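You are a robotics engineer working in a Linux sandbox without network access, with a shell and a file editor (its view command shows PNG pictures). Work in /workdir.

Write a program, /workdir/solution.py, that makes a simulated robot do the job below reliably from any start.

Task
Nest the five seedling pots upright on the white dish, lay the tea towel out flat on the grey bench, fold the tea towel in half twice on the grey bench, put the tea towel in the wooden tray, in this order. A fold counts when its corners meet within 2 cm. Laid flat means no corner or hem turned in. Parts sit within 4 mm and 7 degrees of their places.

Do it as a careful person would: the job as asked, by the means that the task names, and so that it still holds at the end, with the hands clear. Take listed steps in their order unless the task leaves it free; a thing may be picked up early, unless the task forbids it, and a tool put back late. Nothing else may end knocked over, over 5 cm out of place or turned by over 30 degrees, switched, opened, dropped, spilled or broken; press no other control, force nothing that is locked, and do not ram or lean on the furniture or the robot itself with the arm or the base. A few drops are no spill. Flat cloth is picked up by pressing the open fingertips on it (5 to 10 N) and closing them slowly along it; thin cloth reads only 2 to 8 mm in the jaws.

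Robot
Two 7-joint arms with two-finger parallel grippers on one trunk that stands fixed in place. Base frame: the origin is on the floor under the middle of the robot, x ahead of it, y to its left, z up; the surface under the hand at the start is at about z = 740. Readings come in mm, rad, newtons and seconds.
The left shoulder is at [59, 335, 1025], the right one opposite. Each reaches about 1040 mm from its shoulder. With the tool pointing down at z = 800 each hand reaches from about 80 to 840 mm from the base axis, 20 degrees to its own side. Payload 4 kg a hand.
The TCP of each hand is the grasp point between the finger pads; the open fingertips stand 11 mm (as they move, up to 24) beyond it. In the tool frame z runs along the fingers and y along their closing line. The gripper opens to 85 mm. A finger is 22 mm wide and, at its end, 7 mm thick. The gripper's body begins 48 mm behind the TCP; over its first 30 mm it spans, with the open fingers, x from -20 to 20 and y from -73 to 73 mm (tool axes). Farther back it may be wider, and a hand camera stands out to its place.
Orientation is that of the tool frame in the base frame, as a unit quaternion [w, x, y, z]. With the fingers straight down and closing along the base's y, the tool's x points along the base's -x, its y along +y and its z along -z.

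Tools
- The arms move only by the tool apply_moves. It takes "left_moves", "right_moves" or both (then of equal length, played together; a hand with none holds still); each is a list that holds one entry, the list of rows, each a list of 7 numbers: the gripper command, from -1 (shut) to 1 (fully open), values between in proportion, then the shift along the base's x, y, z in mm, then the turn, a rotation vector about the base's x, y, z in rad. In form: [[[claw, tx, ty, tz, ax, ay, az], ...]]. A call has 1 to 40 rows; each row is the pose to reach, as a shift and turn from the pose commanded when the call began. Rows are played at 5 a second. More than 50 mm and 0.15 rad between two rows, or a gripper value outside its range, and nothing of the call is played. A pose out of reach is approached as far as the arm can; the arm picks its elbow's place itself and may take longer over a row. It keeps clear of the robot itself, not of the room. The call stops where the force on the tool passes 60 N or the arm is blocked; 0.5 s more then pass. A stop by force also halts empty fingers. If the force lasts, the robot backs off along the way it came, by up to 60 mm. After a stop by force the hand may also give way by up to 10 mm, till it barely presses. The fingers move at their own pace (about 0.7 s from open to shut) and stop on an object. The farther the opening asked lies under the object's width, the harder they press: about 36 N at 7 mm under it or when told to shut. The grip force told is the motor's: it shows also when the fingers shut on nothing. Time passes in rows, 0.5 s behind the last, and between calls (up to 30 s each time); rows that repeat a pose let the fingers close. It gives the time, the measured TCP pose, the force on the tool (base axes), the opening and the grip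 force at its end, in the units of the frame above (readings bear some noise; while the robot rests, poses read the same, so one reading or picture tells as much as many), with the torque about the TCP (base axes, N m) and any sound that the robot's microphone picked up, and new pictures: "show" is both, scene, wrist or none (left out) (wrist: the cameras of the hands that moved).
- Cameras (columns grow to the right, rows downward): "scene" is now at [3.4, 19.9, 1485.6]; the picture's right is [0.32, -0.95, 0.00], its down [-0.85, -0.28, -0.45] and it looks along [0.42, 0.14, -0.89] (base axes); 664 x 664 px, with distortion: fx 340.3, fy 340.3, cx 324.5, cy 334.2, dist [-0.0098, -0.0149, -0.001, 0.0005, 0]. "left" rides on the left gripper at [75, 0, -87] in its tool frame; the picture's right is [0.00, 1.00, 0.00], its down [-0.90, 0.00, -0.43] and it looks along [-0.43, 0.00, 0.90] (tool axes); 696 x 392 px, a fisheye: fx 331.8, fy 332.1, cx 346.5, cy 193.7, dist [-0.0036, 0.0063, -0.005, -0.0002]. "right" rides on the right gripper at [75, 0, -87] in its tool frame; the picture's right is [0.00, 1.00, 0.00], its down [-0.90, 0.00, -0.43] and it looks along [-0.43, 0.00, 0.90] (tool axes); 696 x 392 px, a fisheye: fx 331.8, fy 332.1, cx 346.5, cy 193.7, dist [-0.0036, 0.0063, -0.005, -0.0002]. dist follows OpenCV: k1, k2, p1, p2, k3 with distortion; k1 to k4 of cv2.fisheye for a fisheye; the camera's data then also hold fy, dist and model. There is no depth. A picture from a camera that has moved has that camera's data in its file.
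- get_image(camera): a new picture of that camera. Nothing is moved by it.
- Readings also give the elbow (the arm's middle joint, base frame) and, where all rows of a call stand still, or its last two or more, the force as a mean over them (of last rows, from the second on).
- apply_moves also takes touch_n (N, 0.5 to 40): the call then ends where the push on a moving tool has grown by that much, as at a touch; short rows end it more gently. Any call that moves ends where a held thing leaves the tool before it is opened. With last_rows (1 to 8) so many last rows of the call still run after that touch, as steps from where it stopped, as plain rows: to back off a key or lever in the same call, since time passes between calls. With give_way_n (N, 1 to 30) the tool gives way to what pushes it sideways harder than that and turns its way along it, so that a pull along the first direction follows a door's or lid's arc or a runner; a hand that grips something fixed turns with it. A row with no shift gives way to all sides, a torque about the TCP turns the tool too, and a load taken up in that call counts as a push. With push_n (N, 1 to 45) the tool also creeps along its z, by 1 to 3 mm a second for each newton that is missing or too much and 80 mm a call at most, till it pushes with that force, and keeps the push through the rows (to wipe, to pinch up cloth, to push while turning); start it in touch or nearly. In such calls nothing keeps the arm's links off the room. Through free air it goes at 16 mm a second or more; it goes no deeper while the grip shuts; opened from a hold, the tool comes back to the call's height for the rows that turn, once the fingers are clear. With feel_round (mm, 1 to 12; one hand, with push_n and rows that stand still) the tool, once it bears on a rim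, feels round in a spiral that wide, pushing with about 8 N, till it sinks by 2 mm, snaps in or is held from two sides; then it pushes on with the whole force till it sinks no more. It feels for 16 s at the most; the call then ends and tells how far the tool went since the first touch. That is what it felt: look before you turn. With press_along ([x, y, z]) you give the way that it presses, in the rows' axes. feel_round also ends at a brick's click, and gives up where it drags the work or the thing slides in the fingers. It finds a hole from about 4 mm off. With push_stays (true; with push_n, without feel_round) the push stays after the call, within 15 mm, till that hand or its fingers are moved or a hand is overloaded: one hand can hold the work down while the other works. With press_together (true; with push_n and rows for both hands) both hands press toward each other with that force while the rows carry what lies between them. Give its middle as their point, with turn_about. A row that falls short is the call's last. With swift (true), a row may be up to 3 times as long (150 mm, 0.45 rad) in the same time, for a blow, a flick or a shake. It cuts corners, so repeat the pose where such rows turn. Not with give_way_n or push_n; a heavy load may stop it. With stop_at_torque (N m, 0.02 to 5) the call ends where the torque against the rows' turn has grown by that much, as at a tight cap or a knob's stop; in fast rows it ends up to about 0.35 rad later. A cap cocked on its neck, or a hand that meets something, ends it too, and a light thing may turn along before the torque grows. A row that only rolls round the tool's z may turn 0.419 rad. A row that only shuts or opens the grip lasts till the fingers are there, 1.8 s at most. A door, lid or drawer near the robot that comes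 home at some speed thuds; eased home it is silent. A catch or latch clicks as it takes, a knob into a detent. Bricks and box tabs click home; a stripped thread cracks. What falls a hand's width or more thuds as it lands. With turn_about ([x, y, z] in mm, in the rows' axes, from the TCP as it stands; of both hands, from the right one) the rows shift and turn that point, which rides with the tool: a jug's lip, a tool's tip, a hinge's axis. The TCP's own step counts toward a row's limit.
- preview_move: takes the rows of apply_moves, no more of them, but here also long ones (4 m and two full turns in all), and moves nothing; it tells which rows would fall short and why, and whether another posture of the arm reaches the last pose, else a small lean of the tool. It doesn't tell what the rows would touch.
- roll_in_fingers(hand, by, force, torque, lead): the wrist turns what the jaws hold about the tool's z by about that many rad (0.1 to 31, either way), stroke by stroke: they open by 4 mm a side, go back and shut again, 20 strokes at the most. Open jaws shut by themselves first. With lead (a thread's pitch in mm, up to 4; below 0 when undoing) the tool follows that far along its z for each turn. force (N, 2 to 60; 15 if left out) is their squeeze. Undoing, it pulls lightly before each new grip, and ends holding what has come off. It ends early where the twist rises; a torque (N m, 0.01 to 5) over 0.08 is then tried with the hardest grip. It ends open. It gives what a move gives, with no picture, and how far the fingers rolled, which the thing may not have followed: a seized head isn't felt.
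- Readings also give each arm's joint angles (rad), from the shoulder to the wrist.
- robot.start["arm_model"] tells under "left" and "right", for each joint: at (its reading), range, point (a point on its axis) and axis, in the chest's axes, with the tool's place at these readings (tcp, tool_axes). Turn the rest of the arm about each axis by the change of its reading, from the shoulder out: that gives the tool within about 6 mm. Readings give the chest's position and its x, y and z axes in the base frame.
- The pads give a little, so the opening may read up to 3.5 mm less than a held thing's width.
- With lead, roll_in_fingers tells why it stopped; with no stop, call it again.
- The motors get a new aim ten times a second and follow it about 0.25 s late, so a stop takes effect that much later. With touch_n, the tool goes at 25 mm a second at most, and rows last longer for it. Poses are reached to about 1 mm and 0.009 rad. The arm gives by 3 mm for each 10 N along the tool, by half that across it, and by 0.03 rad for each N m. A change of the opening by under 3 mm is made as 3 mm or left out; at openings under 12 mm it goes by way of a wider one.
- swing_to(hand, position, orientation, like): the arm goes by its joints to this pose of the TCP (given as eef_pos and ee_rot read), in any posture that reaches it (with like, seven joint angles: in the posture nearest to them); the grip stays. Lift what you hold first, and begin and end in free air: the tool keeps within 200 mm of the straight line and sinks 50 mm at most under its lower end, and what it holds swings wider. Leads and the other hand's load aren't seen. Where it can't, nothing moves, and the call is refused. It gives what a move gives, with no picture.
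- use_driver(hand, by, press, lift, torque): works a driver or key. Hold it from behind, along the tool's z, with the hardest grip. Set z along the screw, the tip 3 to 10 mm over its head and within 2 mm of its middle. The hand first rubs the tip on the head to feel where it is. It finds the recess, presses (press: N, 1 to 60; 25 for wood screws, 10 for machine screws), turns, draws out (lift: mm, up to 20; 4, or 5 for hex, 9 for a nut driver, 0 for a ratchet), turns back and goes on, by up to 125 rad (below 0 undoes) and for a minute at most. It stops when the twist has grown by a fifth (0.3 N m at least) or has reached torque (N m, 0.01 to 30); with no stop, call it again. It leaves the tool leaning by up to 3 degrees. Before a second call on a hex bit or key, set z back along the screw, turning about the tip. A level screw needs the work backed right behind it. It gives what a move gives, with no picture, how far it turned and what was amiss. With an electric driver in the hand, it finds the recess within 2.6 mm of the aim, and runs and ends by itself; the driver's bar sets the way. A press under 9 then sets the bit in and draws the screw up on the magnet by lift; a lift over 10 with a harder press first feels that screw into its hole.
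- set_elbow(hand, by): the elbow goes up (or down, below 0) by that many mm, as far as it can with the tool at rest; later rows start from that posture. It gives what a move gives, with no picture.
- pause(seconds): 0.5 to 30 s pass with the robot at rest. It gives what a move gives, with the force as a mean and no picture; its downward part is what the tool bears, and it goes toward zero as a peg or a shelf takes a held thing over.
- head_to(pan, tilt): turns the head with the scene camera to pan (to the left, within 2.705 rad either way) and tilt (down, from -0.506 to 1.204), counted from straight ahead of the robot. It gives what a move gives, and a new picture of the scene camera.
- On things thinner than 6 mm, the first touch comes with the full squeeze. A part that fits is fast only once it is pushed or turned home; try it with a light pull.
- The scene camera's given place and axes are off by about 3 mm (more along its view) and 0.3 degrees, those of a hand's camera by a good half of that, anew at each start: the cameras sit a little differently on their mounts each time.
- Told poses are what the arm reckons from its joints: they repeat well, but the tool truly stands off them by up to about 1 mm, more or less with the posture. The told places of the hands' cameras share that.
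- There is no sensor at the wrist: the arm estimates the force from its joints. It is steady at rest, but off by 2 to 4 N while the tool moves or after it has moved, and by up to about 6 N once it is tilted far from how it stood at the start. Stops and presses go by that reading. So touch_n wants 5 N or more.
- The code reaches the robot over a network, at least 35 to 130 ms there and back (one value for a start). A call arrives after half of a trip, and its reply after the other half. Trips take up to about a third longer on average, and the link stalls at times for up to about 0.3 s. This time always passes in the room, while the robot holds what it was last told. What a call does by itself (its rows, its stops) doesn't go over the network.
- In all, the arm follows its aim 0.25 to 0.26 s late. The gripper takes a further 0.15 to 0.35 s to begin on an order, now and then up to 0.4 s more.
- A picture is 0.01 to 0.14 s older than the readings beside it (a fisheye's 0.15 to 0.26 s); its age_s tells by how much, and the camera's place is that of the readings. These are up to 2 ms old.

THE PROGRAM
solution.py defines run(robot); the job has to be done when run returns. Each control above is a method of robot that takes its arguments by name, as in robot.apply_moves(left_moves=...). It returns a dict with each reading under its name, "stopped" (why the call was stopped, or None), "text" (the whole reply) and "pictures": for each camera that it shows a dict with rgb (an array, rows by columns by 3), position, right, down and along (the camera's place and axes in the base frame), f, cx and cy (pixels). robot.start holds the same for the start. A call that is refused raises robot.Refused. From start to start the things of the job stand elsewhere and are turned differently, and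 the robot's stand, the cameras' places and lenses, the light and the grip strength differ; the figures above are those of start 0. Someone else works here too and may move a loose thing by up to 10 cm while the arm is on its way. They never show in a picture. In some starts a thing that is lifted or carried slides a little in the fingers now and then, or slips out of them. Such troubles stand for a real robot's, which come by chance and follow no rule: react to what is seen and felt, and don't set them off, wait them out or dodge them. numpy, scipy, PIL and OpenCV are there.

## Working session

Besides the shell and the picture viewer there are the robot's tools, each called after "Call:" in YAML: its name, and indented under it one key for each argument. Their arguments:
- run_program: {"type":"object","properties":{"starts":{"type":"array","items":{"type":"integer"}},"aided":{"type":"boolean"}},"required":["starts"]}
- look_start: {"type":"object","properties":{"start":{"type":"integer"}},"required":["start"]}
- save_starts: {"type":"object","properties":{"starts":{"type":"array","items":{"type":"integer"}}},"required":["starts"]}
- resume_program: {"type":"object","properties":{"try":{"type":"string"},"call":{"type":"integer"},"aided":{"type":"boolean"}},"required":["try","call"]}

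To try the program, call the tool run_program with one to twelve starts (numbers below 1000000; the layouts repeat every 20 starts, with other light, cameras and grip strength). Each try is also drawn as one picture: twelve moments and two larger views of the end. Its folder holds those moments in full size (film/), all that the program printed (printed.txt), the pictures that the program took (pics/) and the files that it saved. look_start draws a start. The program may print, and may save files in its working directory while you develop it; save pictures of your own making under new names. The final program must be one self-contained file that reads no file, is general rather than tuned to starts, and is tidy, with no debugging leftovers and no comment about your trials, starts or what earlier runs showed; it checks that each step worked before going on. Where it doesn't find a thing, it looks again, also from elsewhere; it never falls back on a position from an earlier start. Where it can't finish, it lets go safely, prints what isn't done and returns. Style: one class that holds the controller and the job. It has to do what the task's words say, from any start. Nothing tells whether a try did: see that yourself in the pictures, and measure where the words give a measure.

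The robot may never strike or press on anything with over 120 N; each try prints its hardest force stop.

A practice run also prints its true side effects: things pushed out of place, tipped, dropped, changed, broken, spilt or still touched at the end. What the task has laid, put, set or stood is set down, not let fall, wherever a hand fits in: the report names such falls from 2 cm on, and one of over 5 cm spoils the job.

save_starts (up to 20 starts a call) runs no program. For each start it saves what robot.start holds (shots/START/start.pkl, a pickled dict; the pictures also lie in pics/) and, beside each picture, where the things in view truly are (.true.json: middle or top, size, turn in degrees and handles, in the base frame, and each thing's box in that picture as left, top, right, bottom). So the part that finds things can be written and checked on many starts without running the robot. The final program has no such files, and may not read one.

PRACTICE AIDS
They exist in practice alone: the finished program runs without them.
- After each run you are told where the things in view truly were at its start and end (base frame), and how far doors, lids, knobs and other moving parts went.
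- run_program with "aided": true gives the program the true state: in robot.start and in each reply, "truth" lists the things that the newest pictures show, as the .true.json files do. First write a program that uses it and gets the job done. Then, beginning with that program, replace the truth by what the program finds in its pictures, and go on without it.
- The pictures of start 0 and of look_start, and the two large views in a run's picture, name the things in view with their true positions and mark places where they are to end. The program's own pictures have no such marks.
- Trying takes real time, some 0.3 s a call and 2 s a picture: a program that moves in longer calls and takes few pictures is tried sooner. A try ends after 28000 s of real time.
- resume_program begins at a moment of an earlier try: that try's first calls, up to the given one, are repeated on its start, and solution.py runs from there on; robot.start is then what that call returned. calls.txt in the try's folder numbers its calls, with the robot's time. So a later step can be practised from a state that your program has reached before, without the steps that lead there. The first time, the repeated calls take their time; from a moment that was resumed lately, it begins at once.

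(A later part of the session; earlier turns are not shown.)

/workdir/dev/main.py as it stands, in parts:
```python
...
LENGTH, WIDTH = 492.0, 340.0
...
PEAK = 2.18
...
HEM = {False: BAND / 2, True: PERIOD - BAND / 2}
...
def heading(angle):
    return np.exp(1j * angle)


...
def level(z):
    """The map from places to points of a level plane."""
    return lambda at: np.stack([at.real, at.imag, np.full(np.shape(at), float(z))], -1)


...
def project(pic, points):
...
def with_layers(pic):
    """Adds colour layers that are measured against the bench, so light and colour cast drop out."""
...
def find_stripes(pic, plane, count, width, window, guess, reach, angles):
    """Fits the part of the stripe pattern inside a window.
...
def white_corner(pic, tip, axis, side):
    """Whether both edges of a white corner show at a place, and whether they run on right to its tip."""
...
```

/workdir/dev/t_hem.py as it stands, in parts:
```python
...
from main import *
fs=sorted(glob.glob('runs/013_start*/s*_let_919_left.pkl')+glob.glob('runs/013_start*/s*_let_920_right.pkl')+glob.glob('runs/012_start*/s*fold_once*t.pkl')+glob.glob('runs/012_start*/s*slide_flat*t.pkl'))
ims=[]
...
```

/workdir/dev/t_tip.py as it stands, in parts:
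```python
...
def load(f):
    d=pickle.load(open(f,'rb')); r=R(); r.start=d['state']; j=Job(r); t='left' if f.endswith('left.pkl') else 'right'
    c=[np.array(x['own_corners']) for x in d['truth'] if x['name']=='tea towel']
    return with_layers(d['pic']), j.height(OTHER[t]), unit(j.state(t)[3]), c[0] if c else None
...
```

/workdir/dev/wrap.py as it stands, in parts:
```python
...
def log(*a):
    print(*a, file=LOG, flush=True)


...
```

View /tmp/a.png

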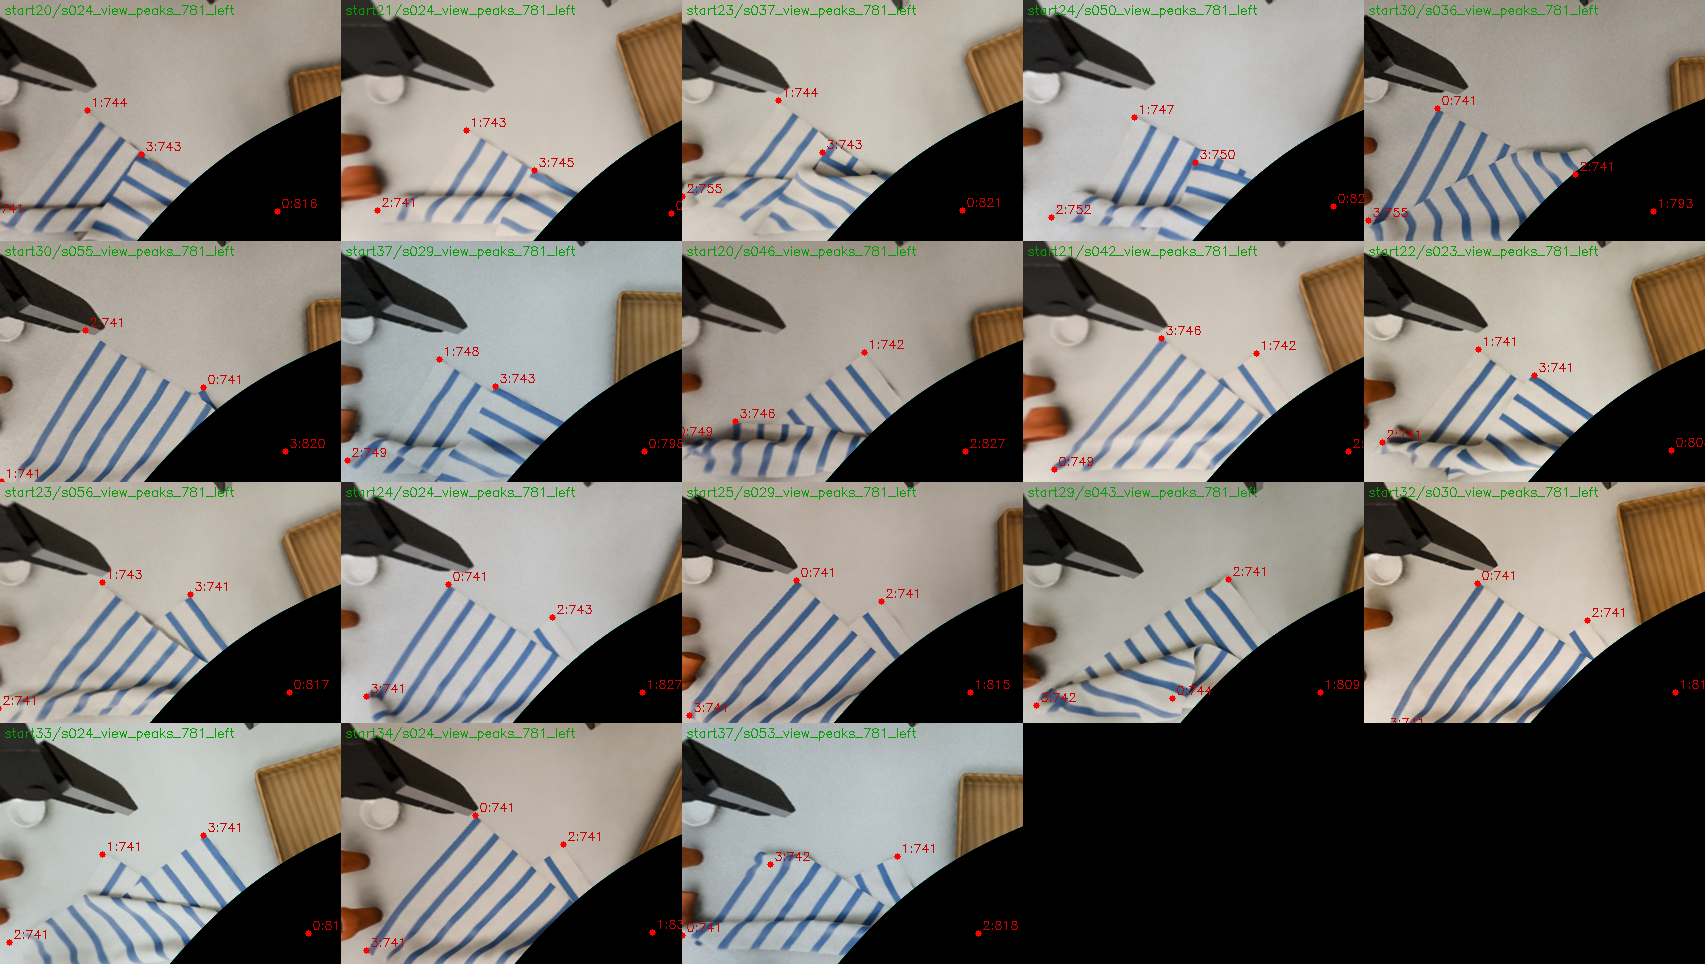

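```bash
cd /workdir; cat > dev/t_peak.py <<'EOF'
import sys,glob,pickle,os,re; sys.path.insert(0,'dev')
import numpy as np, cv2
from main import *
from multiprocessing import Pool
def firsts():
    out=[]
    for lg in sorted(glob.glob('runs/01[6-9]_*/log.txt')+glob.glob('runs/02*/log.txt')):
        p=0
        for l in open(lg):
            if l.startswith('== pinch_peak'): p=1
            m=re.match(r'\s+(s\d+_\w+_left)',l)
            if p and m: out.append(os.path.dirname(lg)+'/'+m[1]+'.pkl'); p=0
    return out
def one(f):
    d=pickle.load(open(f,'rb')); t=[t for t in d['truth'] if t['name']=='tea towel']
    if not t: return None
    c=np.array(t[0]['own_corners']); cc=c[:,0]+1j*c[:,1]; R=complex(*d['state']['right_eef_pos'][:2])
    a=abs(cc-R).argmin(); b={0:3,3:0,1:2,2:1}[a]; k={0:1,1:0,3:2,2:3}[a]
    pic=with_layers(d['pic']); guess=R-250j*heading(PEAK); res=[]
    for idx,g,side,bear in((b,guess,1,PEAK),(k,guess+240j,-1,-PEAK)):
        window = (-51, 60, *sorted((-30 * side, 70 * side)))
        end,axis,q=find_stripes(pic,level(742),2,side*WIDTH,window,g,130,bear+np.arange(-8,9)*.1)
        w,o=white_corner(pic,end-axis*HEM[True],axis,side)
        res.append(f"q {q:.2f} err {np.round((end-axis*HEM[bool(w)]-cc[idx])/axis):>10} w {int(w)}/{int(idx in(1,2))} x {cc[idx].real:.0f} ang {np.angle(axis):.2f}")
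    return f[5:25]+' R '+res[0]+' | L '+res[1]
if __name__=='__main__':
    with Pool(2) as p:
        for r in p.map(one,firsts()): print(r)
EOF
python dev/t_peak.py
```

```text
016_start0/s041_view R q 1.00 err    (-2+1j) w 0/0 x 419 ang 2.07 | L q 0.99 err     (2+2j) w 1/1 x 442 ang -2.27
016_start10/s036_vie R q 0.73 err   (67-56j) w 0/0 x 419 ang 2.15 | L q 0.49 err   (-13+2j) w 0/1 x 436 ang -2.16
016_start10/s059_vie R q 0.49 err   (-50-2j) w 0/0 x 403 ang 2.09 | L q 1.00 err    (35+1j) w 0/1 x 511 ang -2.17
016_start11/s039_vie R q 0.43 err   (-15-1j) w 0/1 x 414 ang 2.25 | L q 1.00 err     (5-0j) w 0/0 x 491 ang -2.24
016_start11/s060_vie R q 0.47 err  (-94+36j) w 0/1 x 362 ang 2.49 | L q 1.00 err     (3-4j) w 0/0 x 479 ang -2.21
016_start11/s079_vie R q 1.00 err    (-2+2j) w 0/0 x 433 ang 2.20 | L q 1.00 err     (3-1j) w 1/1 x 458 ang -2.10
016_start12/s036_vie R q 1.00 err     (1-4j) w 0/0 x 436 ang 2.36 | L q 0.21 err  (-23+19j) w 0/1 x 323 ang -2.08
016_start12/s057_vie R q 1.00 err        -2j w 1/1 x 480 ang 2.20 | L q 0.98 err    (-1+1j) w 0/0 x 430 ang -2.21
016_start13/s037_vie R q 0.66 err    (-5+2j) w 1/1 x 442 ang 2.25 | L q 1.00 err     (5+1j) w 0/0 x 465 ang -2.19
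016_start13/s065_vie R q 1.00 err    (-5+2j) w 1/1 x 491 ang 2.15 | L q 0.47 err  (-40+51j) w 0/0 x 375 ang -2.17
016_start13/s090_vie R q 0.93 err   (-12-7j) w 0/0 x 413 ang 2.05 | L q 1.00 err     (3+4j) w 1/1 x 435 ang -2.10
016_start14/s037_vie R q 0.79 err     (3-9j) w 0/0 x 400 ang 2.39 | L q 1.00 err    (-4+1j) w 1/1 x 483 ang -2.29
016_start15/s045_vie R q 0.88 err   (13-46j) w 0/1 x 372 ang 2.42 | L q 1.00 err     (1-2j) w 0/0 x 413 ang -2.15
016_start15/s070_vie R q 0.69 err    (1+26j) w 0/1 x 420 ang 2.38 | L q 1.00 err    (-0-2j) w 0/0 x 430 ang -2.20
016_start2/s036_view R q 1.00 err     (1-2j) w 0/0 x 389 ang 2.35 | L q 1.00 err    (-2-1j) w 1/1 x 419 ang -2.17
016_start3/s051_view R q 1.00 err     (1-2j) w 1/1 x 451 ang 2.25 | L q 1.00 err    (-1-2j) w 0/0 x 461 ang -2.24
016_start3/s102_view R q 0.99 err   (12-32j) w 0/1 x 404 ang 2.07 | L q 0.93 err    (5+47j) w 0/0 x 466 ang -2.17
016_start4/s039_view R q 0.96 err    (-1-2j) w 1/1 x 462 ang 2.24 | L q 1.00 err     (1-1j) w 0/0 x 475 ang -2.27
016_start4/s083_view R q 0.99 err    (-2+1j) w 1/1 x 457 ang 2.30 | L q 1.00 err     (2-1j) w 0/0 x 467 ang -2.29
016_start8/s047_view R q 0.74 err    (-3-1j) w 1/1 x 414 ang 2.11 | L q 1.00 err         2j w 0/0 x 459 ang -2.17
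016_start8/s086_view R q 0.69 err  (-11-10j) w 0/0 x 398 ang 2.33 | L q 1.00 err   (-1+64j) w 1/1 x 381 ang -2.08
016_start9/s038_view R q 0.43 err  (-18-35j) w 0/1 x 409 ang 2.45 | L q 1.00 err    (-0+1j) w 0/0 x 437 ang -2.09
016_start9/s078_view R q 0.76 err        -5j w 0/0 x 420 ang 2.16 | L q 1.00 err    (-8+7j) w 1/1 x 479 ang -2.11
017_start0/s023_view R q 1.00 err    (-0+2j) w 0/0 x 468 ang 2.16 | L q 0.87 err     (2+4j) w 1/1 x 456 ang -2.21
017_start10/s023_vie R q 1.00 err    (-1-1j) w 0/0 x 427 ang 2.19 | L q 0.97 err    (-1+2j) w 1/1 x 410 ang -2.12
017_start11/s032_vie R q 0.50 err   (-14+0j) w 0/1 x 408 ang 2.19 | L q 1.00 err     (4-2j) w 0/0 x 468 ang -2.16
017_start12/s024_vie R q 0.93 err        -5j w 0/0 x 415 ang 2.07 | L q 0.50 err   (-14-0j) w 0/1 x 420 ang -2.14
017_start13/s036_vie R q 0.69 err   (-4-78j) w 0/1 x 345 ang 2.21 | L q 0.69 err   (56+62j) w 0/0 x 359 ang -1.94
017_start13/s062_vie R q 0.80 err    (14-7j) w 0/1 x 394 ang 2.22 | L q 1.00 err     (4+2j) w 0/0 x 469 ang -2.34
017_start15/s024_vie R q 1.00 err    (-3+1j) w 1/1 x 452 ang 2.08 | L q 1.00 err     (3-0j) w 0/0 x 415 ang -2.07
017_start15/s045_vie R q 1.00 err    (-2+0j) w 1/1 x 459 ang 2.29 | L q 1.00 err     (1+0j) w 0/0 x 460 ang -2.28
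017_start19/s024_vie R q 0.50 err   (-18-1j) w 0/1 x 435 ang 2.21 | L q 1.00 err     (3+3j) w 0/0 x 469 ang -2.06
017_start2/s024_view R q 0.48 err   (-14+3j) w 0/1 x 422 ang 2.27 | L q 1.00 err     (1-3j) w 0/0 x 495 ang -2.25
017_start2/s040_view R q 0.60 err  (-73-47j) w 0/1 x 327 ang 1.00 | L q 0.98 err    (-8+2j) w 0/0 x 437 ang -2.10
017_start3/s036_view R q 1.00 err    (-1+0j) w 0/0 x 423 ang 2.06 | L q 0.68 err    (35+7j) w 0/1 x 425 ang -2.19
017_start4/s050_view R q 1.00 err    (-2+2j) w 1/1 x 491 ang 2.16 | L q 0.92 err     (2-0j) w 0/0 x 431 ang -2.16
017_start8/s030_view R q 1.00 err    (-2-1j) w 1/1 x 491 ang 2.17 | L q 0.73 err  (82+150j) w 0/0 x 242 ang -0.97
017_start9/s024_view R q 1.00 err    (-0-5j) w 0/0 x 434 ang 2.04 | L q 0.83 err    (-3+5j) w 1/1 x 429 ang -2.15
018_start0/s050_view R q 0.63 err   (74-86j) w 0/1 x 281 ang 0.79 | L q 1.00 err     (2+1j) w 0/0 x 471 ang -2.34
018_start0/s070_view R q 0.93 err    (-1-0j) w 0/0 x 391 ang 2.14 | L q 1.00 err     (3+4j) w 1/1 x 459 ang -2.32
018_start10/s023_vie R q 0.79 err   (-0-10j) w 0/0 x 388 ang 2.40 | L q 1.00 err    (-2+1j) w 1/1 x 461 ang -2.22
018_start11/s025_vie R q 0.77 err    (-2+1j) w 1/1 x 443 ang 2.22 | L q 1.00 err     (5-1j) w 0/0 x 469 ang -2.21
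018_start11/s065_vie R q 0.86 err   (27-29j) w 0/1 x 420 ang 2.23 | L q 1.00 err     (1-2j) w 0/0 x 443 ang -2.10
018_start12/s024_vie R q 1.00 err    (-0-3j) w 0/0 x 457 ang 2.12 | L q 0.48 err   (-15+1j) w 0/1 x 404 ang -2.15
018_start13/s038_vie R q 1.00 err    (-4-0j) w 0/0 x 422 ang 2.03 | L q 0.84 err     (2+6j) w 1/1 x 419 ang -2.13
018_start15/s024_vie R q 0.63 err    (-2+2j) w 1/1 x 435 ang 2.20 | L q 1.00 err    (-0-1j) w 0/0 x 471 ang -2.23
018_start15/s052_vie R q 1.00 err    (-0-0j) w 0/0 x 478 ang 2.16 | L q 0.73 err    (-3-0j) w 1/1 x 470 ang -2.22
018_start19/s024_vie R q 1.00 err   (-51-3j) w 0/1 x 374 ang 0.99 | L q 1.00 err     (3+3j) w 0/0 x 485 ang -2.14
018_start19/s050_vie R q 0.95 err    (-6-4j) w 0/0 x 410 ang 2.07 | L q 1.00 err     (1+4j) w 1/1 x 466 ang -2.21
018_start2/s024_view R q 0.49 err   (-48-2j) w 0/0 x 362 ang 2.59 | L q 1.00 err    (-1-1j) w 1/1 x 432 ang -2.15
018_start2/s059_view R q 1.00 err     (3+2j) w 1/1 x 465 ang 2.18 | L q 1.00 err    (-0-7j) w 0/0 x 417 ang -2.13
018_start3/s024_view R q 1.00 err    (-0+0j) w 0/0 x 468 ang 2.24 | L q 0.77 err    (-1+1j) w 1/1 x 455 ang -2.20
018_start4/s029_view R q 0.69 err        -1j w 1/1 x 411 ang 2.21 | L q 1.00 err     (1-2j) w 0/0 x 433 ang -2.07
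018_start8/s028_view R q 1.00 err    (-1-3j) w 0/0 x 490 ang 2.05 | L q 0.76 err  (-10+25j) w 1/1 x 364 ang -1.10
018_start9/s025_view R q 0.87 err    (-2-2j) w 1/1 x 442 ang 2.17 | L q 1.00 err    (-0+1j) w 0/0 x 471 ang -2.30
019_start0/s024_view R q 1.00 err    (-1+0j) w 0/0 x 429 ang 2.17 | L q 1.00 err     (2+2j) w 1/1 x 470 ang -2.31
019_start10/s024_vie R q 1.00 err    (-4-1j) w 0/0 x 409 ang 2.09 | L q 1.00 err         2j w 1/1 x 456 ang -2.29
019_start11/s024_vie R q 0.37 err    (7-70j) w 0/0 x 367 ang 1.24 | L q 1.00 err     (2+1j) w 1/1 x 474 ang -2.21
019_start11/s042_vie R q 0.50 err (-103-62j) w 0/1 x 353 ang 0.96 | L q 0.89 err   (38+49j) w 1/0 x 425 ang -2.15
019_start12/s028_vie R q 0.99 err        -2j w 0/0 x 427 ang 2.15 | L q 1.00 err    (-2-0j) w 1/1 x 485 ang -2.30
019_start13/s036_vie R q 0.42 err   (29-16j) w 0/1 x 406 ang 2.04 | L q 1.00 err     (6+1j) w 0/0 x 455 ang -2.24
019_start15/s025_vie R q 0.50 err  (-33-45j) w 0/1 x 383 ang 2.44 | L q 1.00 err    (-1-0j) w 0/0 x 475 ang -2.22
019_start15/s052_vie R q 1.00 err    (-1-2j) w 0/0 x 405 ang 2.12 | L q 1.00 err    (-5+4j) w 1/1 x 427 ang -2.14
019_start19/s024_vie R q 0.36 err  (-56-21j) w 0/0 x 366 ang 2.50 | L q 1.00 err         6j w 1/1 x 470 ang -2.24
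019_start19/s042_vie R q 1.00 err    (-6-1j) w 1/1 x 503 ang 2.26 | L q 0.65 err         9j w 0/0 x 423 ang -2.20
019_start2/s024_view R q 0.97 err     (2-1j) w 0/0 x 408 ang 1.95 | L q 0.85 err    (-2-1j) w 1/1 x 442 ang -2.23
019_start3/s024_view R q 1.00 err    (-1-2j) w 0/0 x 417 ang 2.05 | L q 0.92 err    (-1+1j) w 1/1 x 415 ang -2.19
019_start4/s044_view R q 0.98 err    (-0+1j) w 1/1 x 420 ang 2.07 | L q 1.00 err   (-36-1j) w 1/0 x 480 ang -2.29
019_start8/s028_view R q 0.86 err    (-2-9j) w 0/0 x 372 ang 2.13 | L q 0.82 err    (-3+8j) w 1/1 x 397 ang -2.15
019_start8/s055_view R q 0.89 err  (-15-28j) w 0/0 x 397 ang 2.09 | L q 1.00 err    (-2+5j) w 1/1 x 440 ang -2.14
019_start9/s023_view R q 0.83 err    (1-28j) w 0/0 x 417 ang 2.23 | L q 0.49 err   (-15+6j) w 0/1 x 458 ang -2.23
020_start20/s024_vie R q 0.48 err   (-48-9j) w 0/0 x 371 ang 2.61 | L q 1.00 err    (-3-1j) w 1/1 x 459 ang -2.22
020_start20/s046_vie R q 1.00 err     (1-1j) w 1/1 x 458 ang 2.24 | L q 0.45 err   (44+65j) w 0/0 x 320 ang -1.93
020_start21/s024_vie R q 0.40 err  (-49-28j) w 0/0 x 339 ang 2.67 | L q 1.00 err    (-4+3j) w 1/1 x 420 ang -2.13
020_start21/s042_vie R q 0.70 err    (-2-1j) w 1/1 x 456 ang 2.19 | L q 1.00 err    (-1+2j) w 0/0 x 485 ang -2.24
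020_start22/s023_vie R q 0.92 err    (-0+3j) w 0/0 x 412 ang 2.54 | L q 1.00 err    (-5-0j) w 1/1 x 463 ang -2.23
020_start23/s037_vie R q 0.40 err  (-66-68j) w 0/0 x 375 ang 1.06 | L q 1.00 err     (2-1j) w 1/1 x 479 ang -2.21
020_start23/s056_vie R q 1.00 err     (3+2j) w 0/0 x 455 ang 2.21 | L q 1.00 err     (1-2j) w 1/1 x 480 ang -2.27
020_start24/s024_vie R q 0.47 err   (-14-1j) w 0/1 x 410 ang 2.21 | L q 1.00 err     (2+0j) w 0/0 x 475 ang -2.18
020_start24/s050_vie R q 0.38 err   (-1-71j) w 0/0 x 356 ang 1.33 | L q 1.00 err    (-0+3j) w 1/1 x 446 ang -2.05
020_start25/s029_vie R q 0.50 err   (-15+2j) w 0/1 x 442 ang 2.20 | L q 1.00 err         0j w 0/0 x 483 ang -2.29
020_start29/s043_vie R q 0.95 err   (-0-15j) w 1/1 x 485 ang 2.24 | L q 0.39 err (-133+175j) w 0/0 x 248 ang -1.13
020_start30/s036_vie R q 0.52 err  (-10-84j) w 0/1 x 331 ang 2.15 | L q 1.00 err     (1-1j) w 0/0 x 464 ang -2.05
020_start30/s055_vie R q 0.31 err   (-47-1j) w 0/0 x 387 ang 2.20 | L q 1.00 err    (36+0j) w 0/1 x 501 ang -2.14
020_start32/s030_vie R q 0.46 err   (-16-1j) w 0/1 x 403 ang 2.20 | L q 1.00 err     (2+2j) w 0/0 x 478 ang -2.17
020_start33/s024_vie R q 1.00 err    (-4+0j) w 0/0 x 455 ang 2.22 | L q 0.50 err   (-11+6j) w 0/1 x 418 ang -2.15
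020_start34/s024_vie R q 0.50 err   (-13+2j) w 0/1 x 437 ang 2.17 | L q 1.00 err     (2-1j) w 0/0 x 496 ang -2.29
020_start37/s029_vie R q 0.49 err   (-50+1j) w 0/0 x 390 ang 2.64 | L q 1.00 err    (-0+3j) w 1/1 x 443 ang -2.17
020_start37/s053_vie R q 0.78 err    (-4-4j) w 1/1 x 414 ang 2.02 | L q 0.82 err   (71+59j) w 0/0 x 397 ang -2.18
```

```bash
cd /workdir; cat > /tmp/v.py <<'EOF'
import glob,re,os,pickle,numpy as np
rows=[]
for lg in sorted(glob.glob('runs/01[6-9]_*/log.txt')+glob.glob('runs/02*/log.txt')):
    p=0;n=0
    for l in open(lg):
        if l.startswith('== grab_heap'): n=0
        if l.startswith('== take_lowest'): n+=1; holder='left' if 'left' in l else 'right'
        if l.startswith('== pinch_peak'): p=1
        m=re.match(r'\s+(s\d+_\w+_left)',l)
        if p and m:
            p=0; f=os.path.dirname(lg)+'/'+m[1]+'.pkl'; d=pickle.load(open(f,'rb')); t=[t for t in d['truth'] if t['name']=='tea towel']
            if not t: continue
            c=np.array(t[0]['own_corners']); cc=c[:,0]+1j*c[:,1]; R=complex(*d['state']['right_eef_pos'][:2])
            a=abs(cc-R).argmin(); b={0:3,3:0,1:2,2:1}[a]; k={0:1,1:0,3:2,2:3}[a]
            rows.append((holder,n,a,cc[b].real,cc[k].real,c[b,2],c[k,2],cc[b].imag-R.imag,cc[k].imag-R.imag))
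for h in('left','right'):
  for a in range(4):
    A=[r for r in rows if r[0]==h and r[2]==a]
    if A: print('last holder',h,'right holds',a,len(A),'R x',[int(r[3]) for r in A],'L x',[int(r[4]) for r in A], 'Ly',int(np.mean([r[8] for r in A])))
EOF
python /tmp/v.py
```

```text
last holder left right holds 0 5 R x [410, 490, 427, 372, 397] L x [466, 364, 485, 397, 440] Ly 367
last holder left right holds 1 9 R x [372, 451, 414, 408, 491, 411, 442, 485, 403] L x [413, 461, 459, 468, 242, 433, 483, 248, 478] Ly 351
last holder left right holds 2 4 R x [491, 394, 420, 414] L x [375, 469, 480, 397] Ly 368
last holder left right holds 3 1 R x [405] L x [427] Ly 390
last holder right right holds 0 32 R x [419, 419, 436, 413, 400, 389, 468, 427, 415, 423, 434, 388, 457, 422, 478, 362, 468, 429, 409, 367, 366, 408, 417, 417, 371, 339, 412, 375, 455, 356, 455, 390] L x [442, 436, 323, 435, 483, 419, 456, 410, 420, 425, 429, 461, 404, 419, 470, 432, 455, 470, 456, 474, 470, 442, 415, 458, 459, 420, 463, 479, 480, 446, 418, 443] Ly 375
last holder right right holds 1 26 R x [414, 362, 480, 442, 420, 462, 457, 409, 345, 452, 459, 435, 422, 491, 281, 443, 420, 435, 374, 465, 442, 406, 383, 410, 331, 437] L x [491, 479, 430, 465, 430, 475, 467, 437, 359, 415, 460, 469, 495, 431, 471, 469, 443, 471, 485, 417, 471, 455, 475, 475, 464, 496] Ly 367
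last holder right right holds 2 6 R x [404, 327, 353, 503, 458, 456] L x [466, 437, 425, 423, 320, 485] Ly 384
last holder right right holds 3 6 R x [403, 433, 398, 420, 391, 387] L x [511, 458, 381, 479, 459, 501] Ly 376
```

```bash
cd /workdir; for s in 20 22 23 33 25 21; do echo "-- $s"; awk '/== fold_once/{p=1} /== survey_half/{p=0} p' runs/020_start$s/log.txt | grep -E "scene|fold_once_[0-9]+ \|" | grep -v bear | sed -E 's/F\[[^]]*\]//g' | cut -c1-150; done
```

```text
-- 20
468s/1448 fold_once_916 | l 445.9+353.1j z745.8  gap 50.0 gf 0 | r 450.1+61.4j z745.5  gap 50.5 gf 0 
476s/1465 fold_once_916 | l 447.6+352.8j z741.5  gap 3.5 gf 6 | r 451.2+64.1j z741.8  gap 4.8 gf 10 
478s/1470 fold_once_920 | l 446.1+353.1j z835.9  gap 2.5 gf 42 | r 449.3+60.6j z833.7  gap 2.5 gf 42 
482s/1480 fold_once_921 | l 539.8+375.1j z1049.3  gap 2.5 gf 42 | r 540.7+85.3j z1049.1  gap 2.5 gf 42 
    s059_fold_once_921_scene [[532, 402, 822], [527, 370, 820], [512, 29, 865], [531, 68, 828]] open 0.09
484s/1490 fold_once_922 | l 690.1+376.2j z990.2  gap 2.5 gf 42 | r 689.7+83.9j z990.9  gap 2.5 gf 42 
    s060_fold_once_922_scene [[697, 404, 769], [688, 375, 760], [670, 33, 798], [697, 70, 772]] open 0.11
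490s/1509 fold_once_924 | l 304.7+375.6j z749.9  gap 2.5 gf 42 | r 305.1+84.1j z749.8  gap 2.5 gf 42 
    s061_fold_once_924_scene [[533, 399, 743], [528, 358, 741], [459, 19, 741], [530, 63, 747]] open 0.52
492s/1515 fold_once_925 | l 304.5+376.1j z749.7  gap 40.5 gf 0 | r 305.2+84.3j z750.0  gap 40.5 gf 0 
494s/1518 fold_once_926 | l 295.2+376.2j z850.6  gap 40.5 gf 0 | r 294.9+83.6j z850.5  gap 40.5 gf 0 
-- 22
185s/551 fold_once_916 | l 446.2+352.5j z746.3  gap 50.4 gf 0 | r 449.8+55.1j z746.1  gap 50.4 gf 0 
193s/574 fold_once_916 | l 447.9+352.2j z741.9  gap 3.1 gf 8 | r 451.7+56.7j z741.3  gap 2.8 gf 6 
194s/580 fold_once_920 | l 445.5+352.1j z836.4  gap 2.8 gf 8 | r 449.7+55.0j z833.7  gap 2.8 gf 6 
198s/589 fold_once_921 | l 540.4+379.4j z1049.9  gap 2.8 gf 8 | r 539.8+80.9j z1049.8  gap 2.8 gf 7 
    s028_fold_once_921_scene [[524, 71, 819], [555, 64, 820], [546, 400, 821], [524, 411, 847]] open 0.08
201s/600 fold_once_922 | l 690.0+378.1j z990.3  gap 2.8 gf 7 | r 690.5+82.2j z990.2  gap 2.8 gf 6 
    s029_fold_once_922_scene [[686, 66, 759], [712, 60, 765], [705, 400, 765], [688, 404, 782]] open 0.09
207s/620 fold_once_924 | l 304.8+378.0j z749.9  gap 2.8 gf 7 | r 304.8+81.2j z749.5  gap 2.8 gf 6 
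    s030_fold_once_924_scene [[528, 69, 741], [536, 60, 742], [533, 405, 741], [477, 374, 741]] open 0.48
208s/625 fold_once_925 | l 304.9+378.0j z750.0  gap 39.5 gf 0 | r 305.0+81.3j z749.6  gap 39.5 gf 0 
210s/628 fold_once_926 | l 294.9+378.3j z850.1  gap 39.5 gf 0 | r 294.2+81.4j z851.0  gap 39.5 gf 0 
-- 23
400s/1279 fold_once_916 | l 448.8+355.2j z746.0  gap 50.0 gf 0 | r 448.2+55.6j z746.1  gap 50.4 gf 0 
409s/1305 fold_once_916 | l 451.2+354.6j z741.1  gap 3.2 gf 6 | r 448.5+57.2j z741.5  gap 5.6 gf 3 
410s/1312 fold_once_920 | l 448.2+354.6j z835.5  gap 2.8 gf 6 | r 448.0+55.5j z833.0  gap 2.4 gf 27 
414s/1324 fold_once_921 | l 540.2+379.9j z1049.8  gap 2.8 gf 6 | r 539.9+81.0j z1050.0  gap 2.4 gf 27 
    s061_fold_once_921_scene [[531, 56, 820], [543, 63, 823], [541, 408, 819], [528, 402, 820]] open 0.06
416s/1334 fold_once_922 | l 690.3+379.4j z990.3  gap 2.8 gf 6 | r 689.6+81.1j z990.2  gap 2.4 gf 27 
    s062_fold_once_922_scene [[685, 56, 758], [695, 63, 767], [694, 408, 765], [685, 403, 759]] open 0.1
422s/1356 fold_once_924 | l 304.7+378.8j z750.1  gap 2.8 gf 6 | r 305.4+79.8j z749.9  gap 2.4 gf 27 
    s063_fold_once_924_scene [[534, 56, 741], [535, 62, 744], [535, 409, 742], [534, 403, 741]] open 0.49
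424s/1361 fold_once_925 | l 304.8+378.9j z750.1  gap 40.0 gf 0 | r 305.6+79.8j z750.2  gap 40.4 gf 0 
425s/1363 fold_once_926 | l 294.4+378.9j z850.3  gap 40.0 gf 0 | r 295.0+80.1j z850.3  gap 40.4 gf 0 
-- 33
182s/512 fold_once_916 | l 453.9+361.0j z746.2  gap 50.4 gf 0 | r 458.4+67.5j z746.4  gap 50.4 gf 0 
187s/524 fold_once_916 | l 455.9+360.3j z741.8  gap 2.5 gf 44 | r 459.5+69.6j z741.4  gap 2.5 gf 44 
188s/529 fold_once_920 | l 453.7+361.0j z836.2  gap 2.5 gf 44 | r 458.5+67.3j z834.6  gap 2.5 gf 43 
192s/539 fold_once_921 | l 540.7+376.2j z1049.2  gap 2.5 gf 44 | r 540.3+83.6j z1049.8  gap 2.5 gf 43 
    s029_fold_once_921_scene [[548, 59, 821], [557, 66, 820], [547, 407, 819], [519, 391, 825]] open 0.07
194s/555 fold_once_922 | l 689.8+377.0j z990.4  gap 2.5 gf 45 | r 689.5+83.2j z990.5  gap 2.5 gf 44 
    s030_fold_once_922_scene [[679, 58, 760], [708, 64, 767], [709, 407, 767], [675, 391, 765]] open 0.09
200s/582 fold_once_924 | l 305.2+376.4j z749.7  gap 2.5 gf 44 | r 305.6+82.7j z749.3  gap 2.5 gf 44 
    s031_fold_once_924_scene [[531, 56, 741], [535, 61, 742], [534, 408, 741], [532, 396, 741]] open 0.49
202s/589 fold_once_925 | l 305.1+376.4j z749.7  gap 40.5 gf 0 | r 305.4+83.0j z749.5  gap 40.5 gf 0 
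203s/592 fold_once_926 | l 294.3+376.8j z850.1  gap 40.5 gf 0 | r 295.2+82.8j z850.2  gap 40.5 gf 0 
-- 25
431s/1223 fold_once_916 | l 450.8+320.0j z745.5  gap 49.7 gf 0 | r 448.0+19.3j z746.4  gap 50.4 gf 0 
438s/1244 fold_once_916 | l 451.9+319.0j z741.8  gap 2.9 gf 15 | r 449.4+20.5j z741.8  gap 2.9 gf 10 
439s/1249 fold_once_920 | l 450.6+319.1j z835.8  gap 2.9 gf 15 | r 447.3+18.8j z833.8  gap 2.9 gf 10 
443s/1263 fold_once_921 | l 540.3+379.9j z1050.1  gap 2.9 gf 15 | r 540.2+80.3j z1050.4  gap 2.9 gf 9 
    s047_fold_once_921_scene [[524, 55, 822], [546, 58, 822], [532, 403, 818], [525, 397, 818]] open 0.05
446s/1276 fold_once_922 | l 689.3+379.8j z989.9  gap 2.9 gf 15 | r 690.2+80.8j z990.2  gap 2.9 gf 9 
    s048_fold_once_922_scene [[678, 55, 759], [701, 60, 765], [699, 404, 763], [681, 398, 757]] open 0.1
452s/1301 fold_once_924 | l 305.2+380.3j z749.9  gap 2.3 gf 15 | r 305.7+79.5j z749.4  gap 2.9 gf 10 
    s049_fold_once_924_scene [[534, 55, 743], [535, 59, 747], [535, 405, 742], [533, 402, 741]] open 0.49
453s/1307 fold_once_925 | l 304.8+380.1j z749.9  gap 40.3 gf 0 | r 305.5+79.6j z749.4  gap 40.9 gf 0 
455s/1309 fold_once_926 | l 295.2+380.1j z850.8  gap 40.3 gf 0 | r 295.6+80.2j z850.9  gap 40.9 gf 0 
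-- 21
460s/1314 fold_once_916 | l 444.5+314.8j z745.3  gap 49.9 gf 0 | r 448.4+21.2j z745.4  gap 49.6 gf 0 
467s/1331 fold_once_916 | l 446.9+314.6j z741.4  gap 4.3 gf 6 | r 449.7+22.5j z741.8  gap 2.9 gf 10 
469s/1335 fold_once_920 | l 444.6+314.9j z836.1  gap 2.3 gf 25 | r 447.6+21.2j z834.8  gap 2.9 gf 10 
472s/1344 fold_once_921 | l 540.3+341.1j z1049.1  gap 2.3 gf 25 | r 540.5+47.4j z1049.8  gap 2.9 gf 11 
    s056_fold_once_921_scene [[537, 371, 818], [522, 362, 824], [527, 20, 820], [534, 30, 821]] open 0.06
475s/1355 fold_once_922 | l 689.3+340.8j z990.9  gap 2.3 gf 25 | r 690.0+47.7j z990.0  gap 2.9 gf 10 
    s057_fold_once_922_scene [[686, 373, 767], [670, 363, 766], [676, 21, 759], [683, 34, 766]] open 0.09
481s/1377 fold_once_924 | l 305.0+341.0j z749.3  gap 2.3 gf 25 | r 304.9+46.6j z749.8  gap 2.9 gf 10 
    s058_fold_once_924_scene [[535, 370, 745], [532, 364, 741], [532, 18, 741], [533, 29, 745]] open 0.49
482s/1382 fold_once_925 | l 305.3+340.9j z749.5  gap 40.3 gf 0 | r 304.6+47.3j z749.6  gap 39.7 gf 0 
484s/1384 fold_once_926 | l 295.1+341.5j z850.0  gap 40.3 gf 0 | r 294.7+46.4j z851.0  gap 39.7 gf 0 
```

```bash
cd /workdir; grep -E "view_sides_8|find_corner" runs/020_start22/log.txt | tail -7 | cut -c1-170; cat > /tmp/v.py <<'EOF'
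import pickle,glob,cv2,numpy as np,sys
sys.path.insert(0,'dev')
from main import *
fs=sorted(glob.glob('runs/020_start22/s0*.pkl'))[25:38]
ims=[]
for f in fs:
    d=pickle.load(open(f,'rb')); pic=d['pic']; t=[t for t in d['truth'] if t['name']=='tea towel']
    if not t or f.endswith('right.pkl'): continue
    c=np.array(t[0]['own_corners'],float)[3]; u,v=project(pic,c[None]); r=50 if 'scene' in f else 110
    M=np.float32([[180/r,0,180-u[0]*180/r],[0,180/r,180-v[0]*180/r]])
    im=cv2.warpAffine(pic['rgb'][:,:,::-1].copy(),M,(360,360),flags=cv2.INTER_CUBIC); cv2.circle(im,(180,180),3,(0,0,255),-1); cv2.putText(im,f[17:-4],(3,14),0,0.5,(0,150,0),1); ims.append(im)
while len(ims)%4: ims.append(ims[0]*0)
cv2.imwrite('/tmp/a.png',np.vstack([np.hstack(ims[i:i+4]) for i in range(0,len(ims),4)]))
EOF
python /tmp/v.py
```

```text
183s/548 view_sides_846 | l 445.5+340.1j z959.6 F[0.0, -1.2, 0.6] gap 85.0 gf 0 | r 444.8+70.8j z960.7 F[-0.7, -0.2, 0.5] gap 85.0 gf 0 
    s026_view_sides_847_left [[207, 29, 741], [698, 33, 741], [694, 374, 741], [204, 366, 746]] open 1.0
    s027_view_sides_847_right [[207, 29, 741], [698, 33, 741], [694, 374, 741], [204, 366, 746]] open 1.0
      find_corner -> (695.4+379.2j, <-176.4, True, True)
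      find_corner -> (693.9+34.0j, <178.7, True, True)
      find_corner -> (200.9+369.2j, <1.0, False, True)
      find_corner -> (202.0+32.6j, <-0.3, False, True)
```

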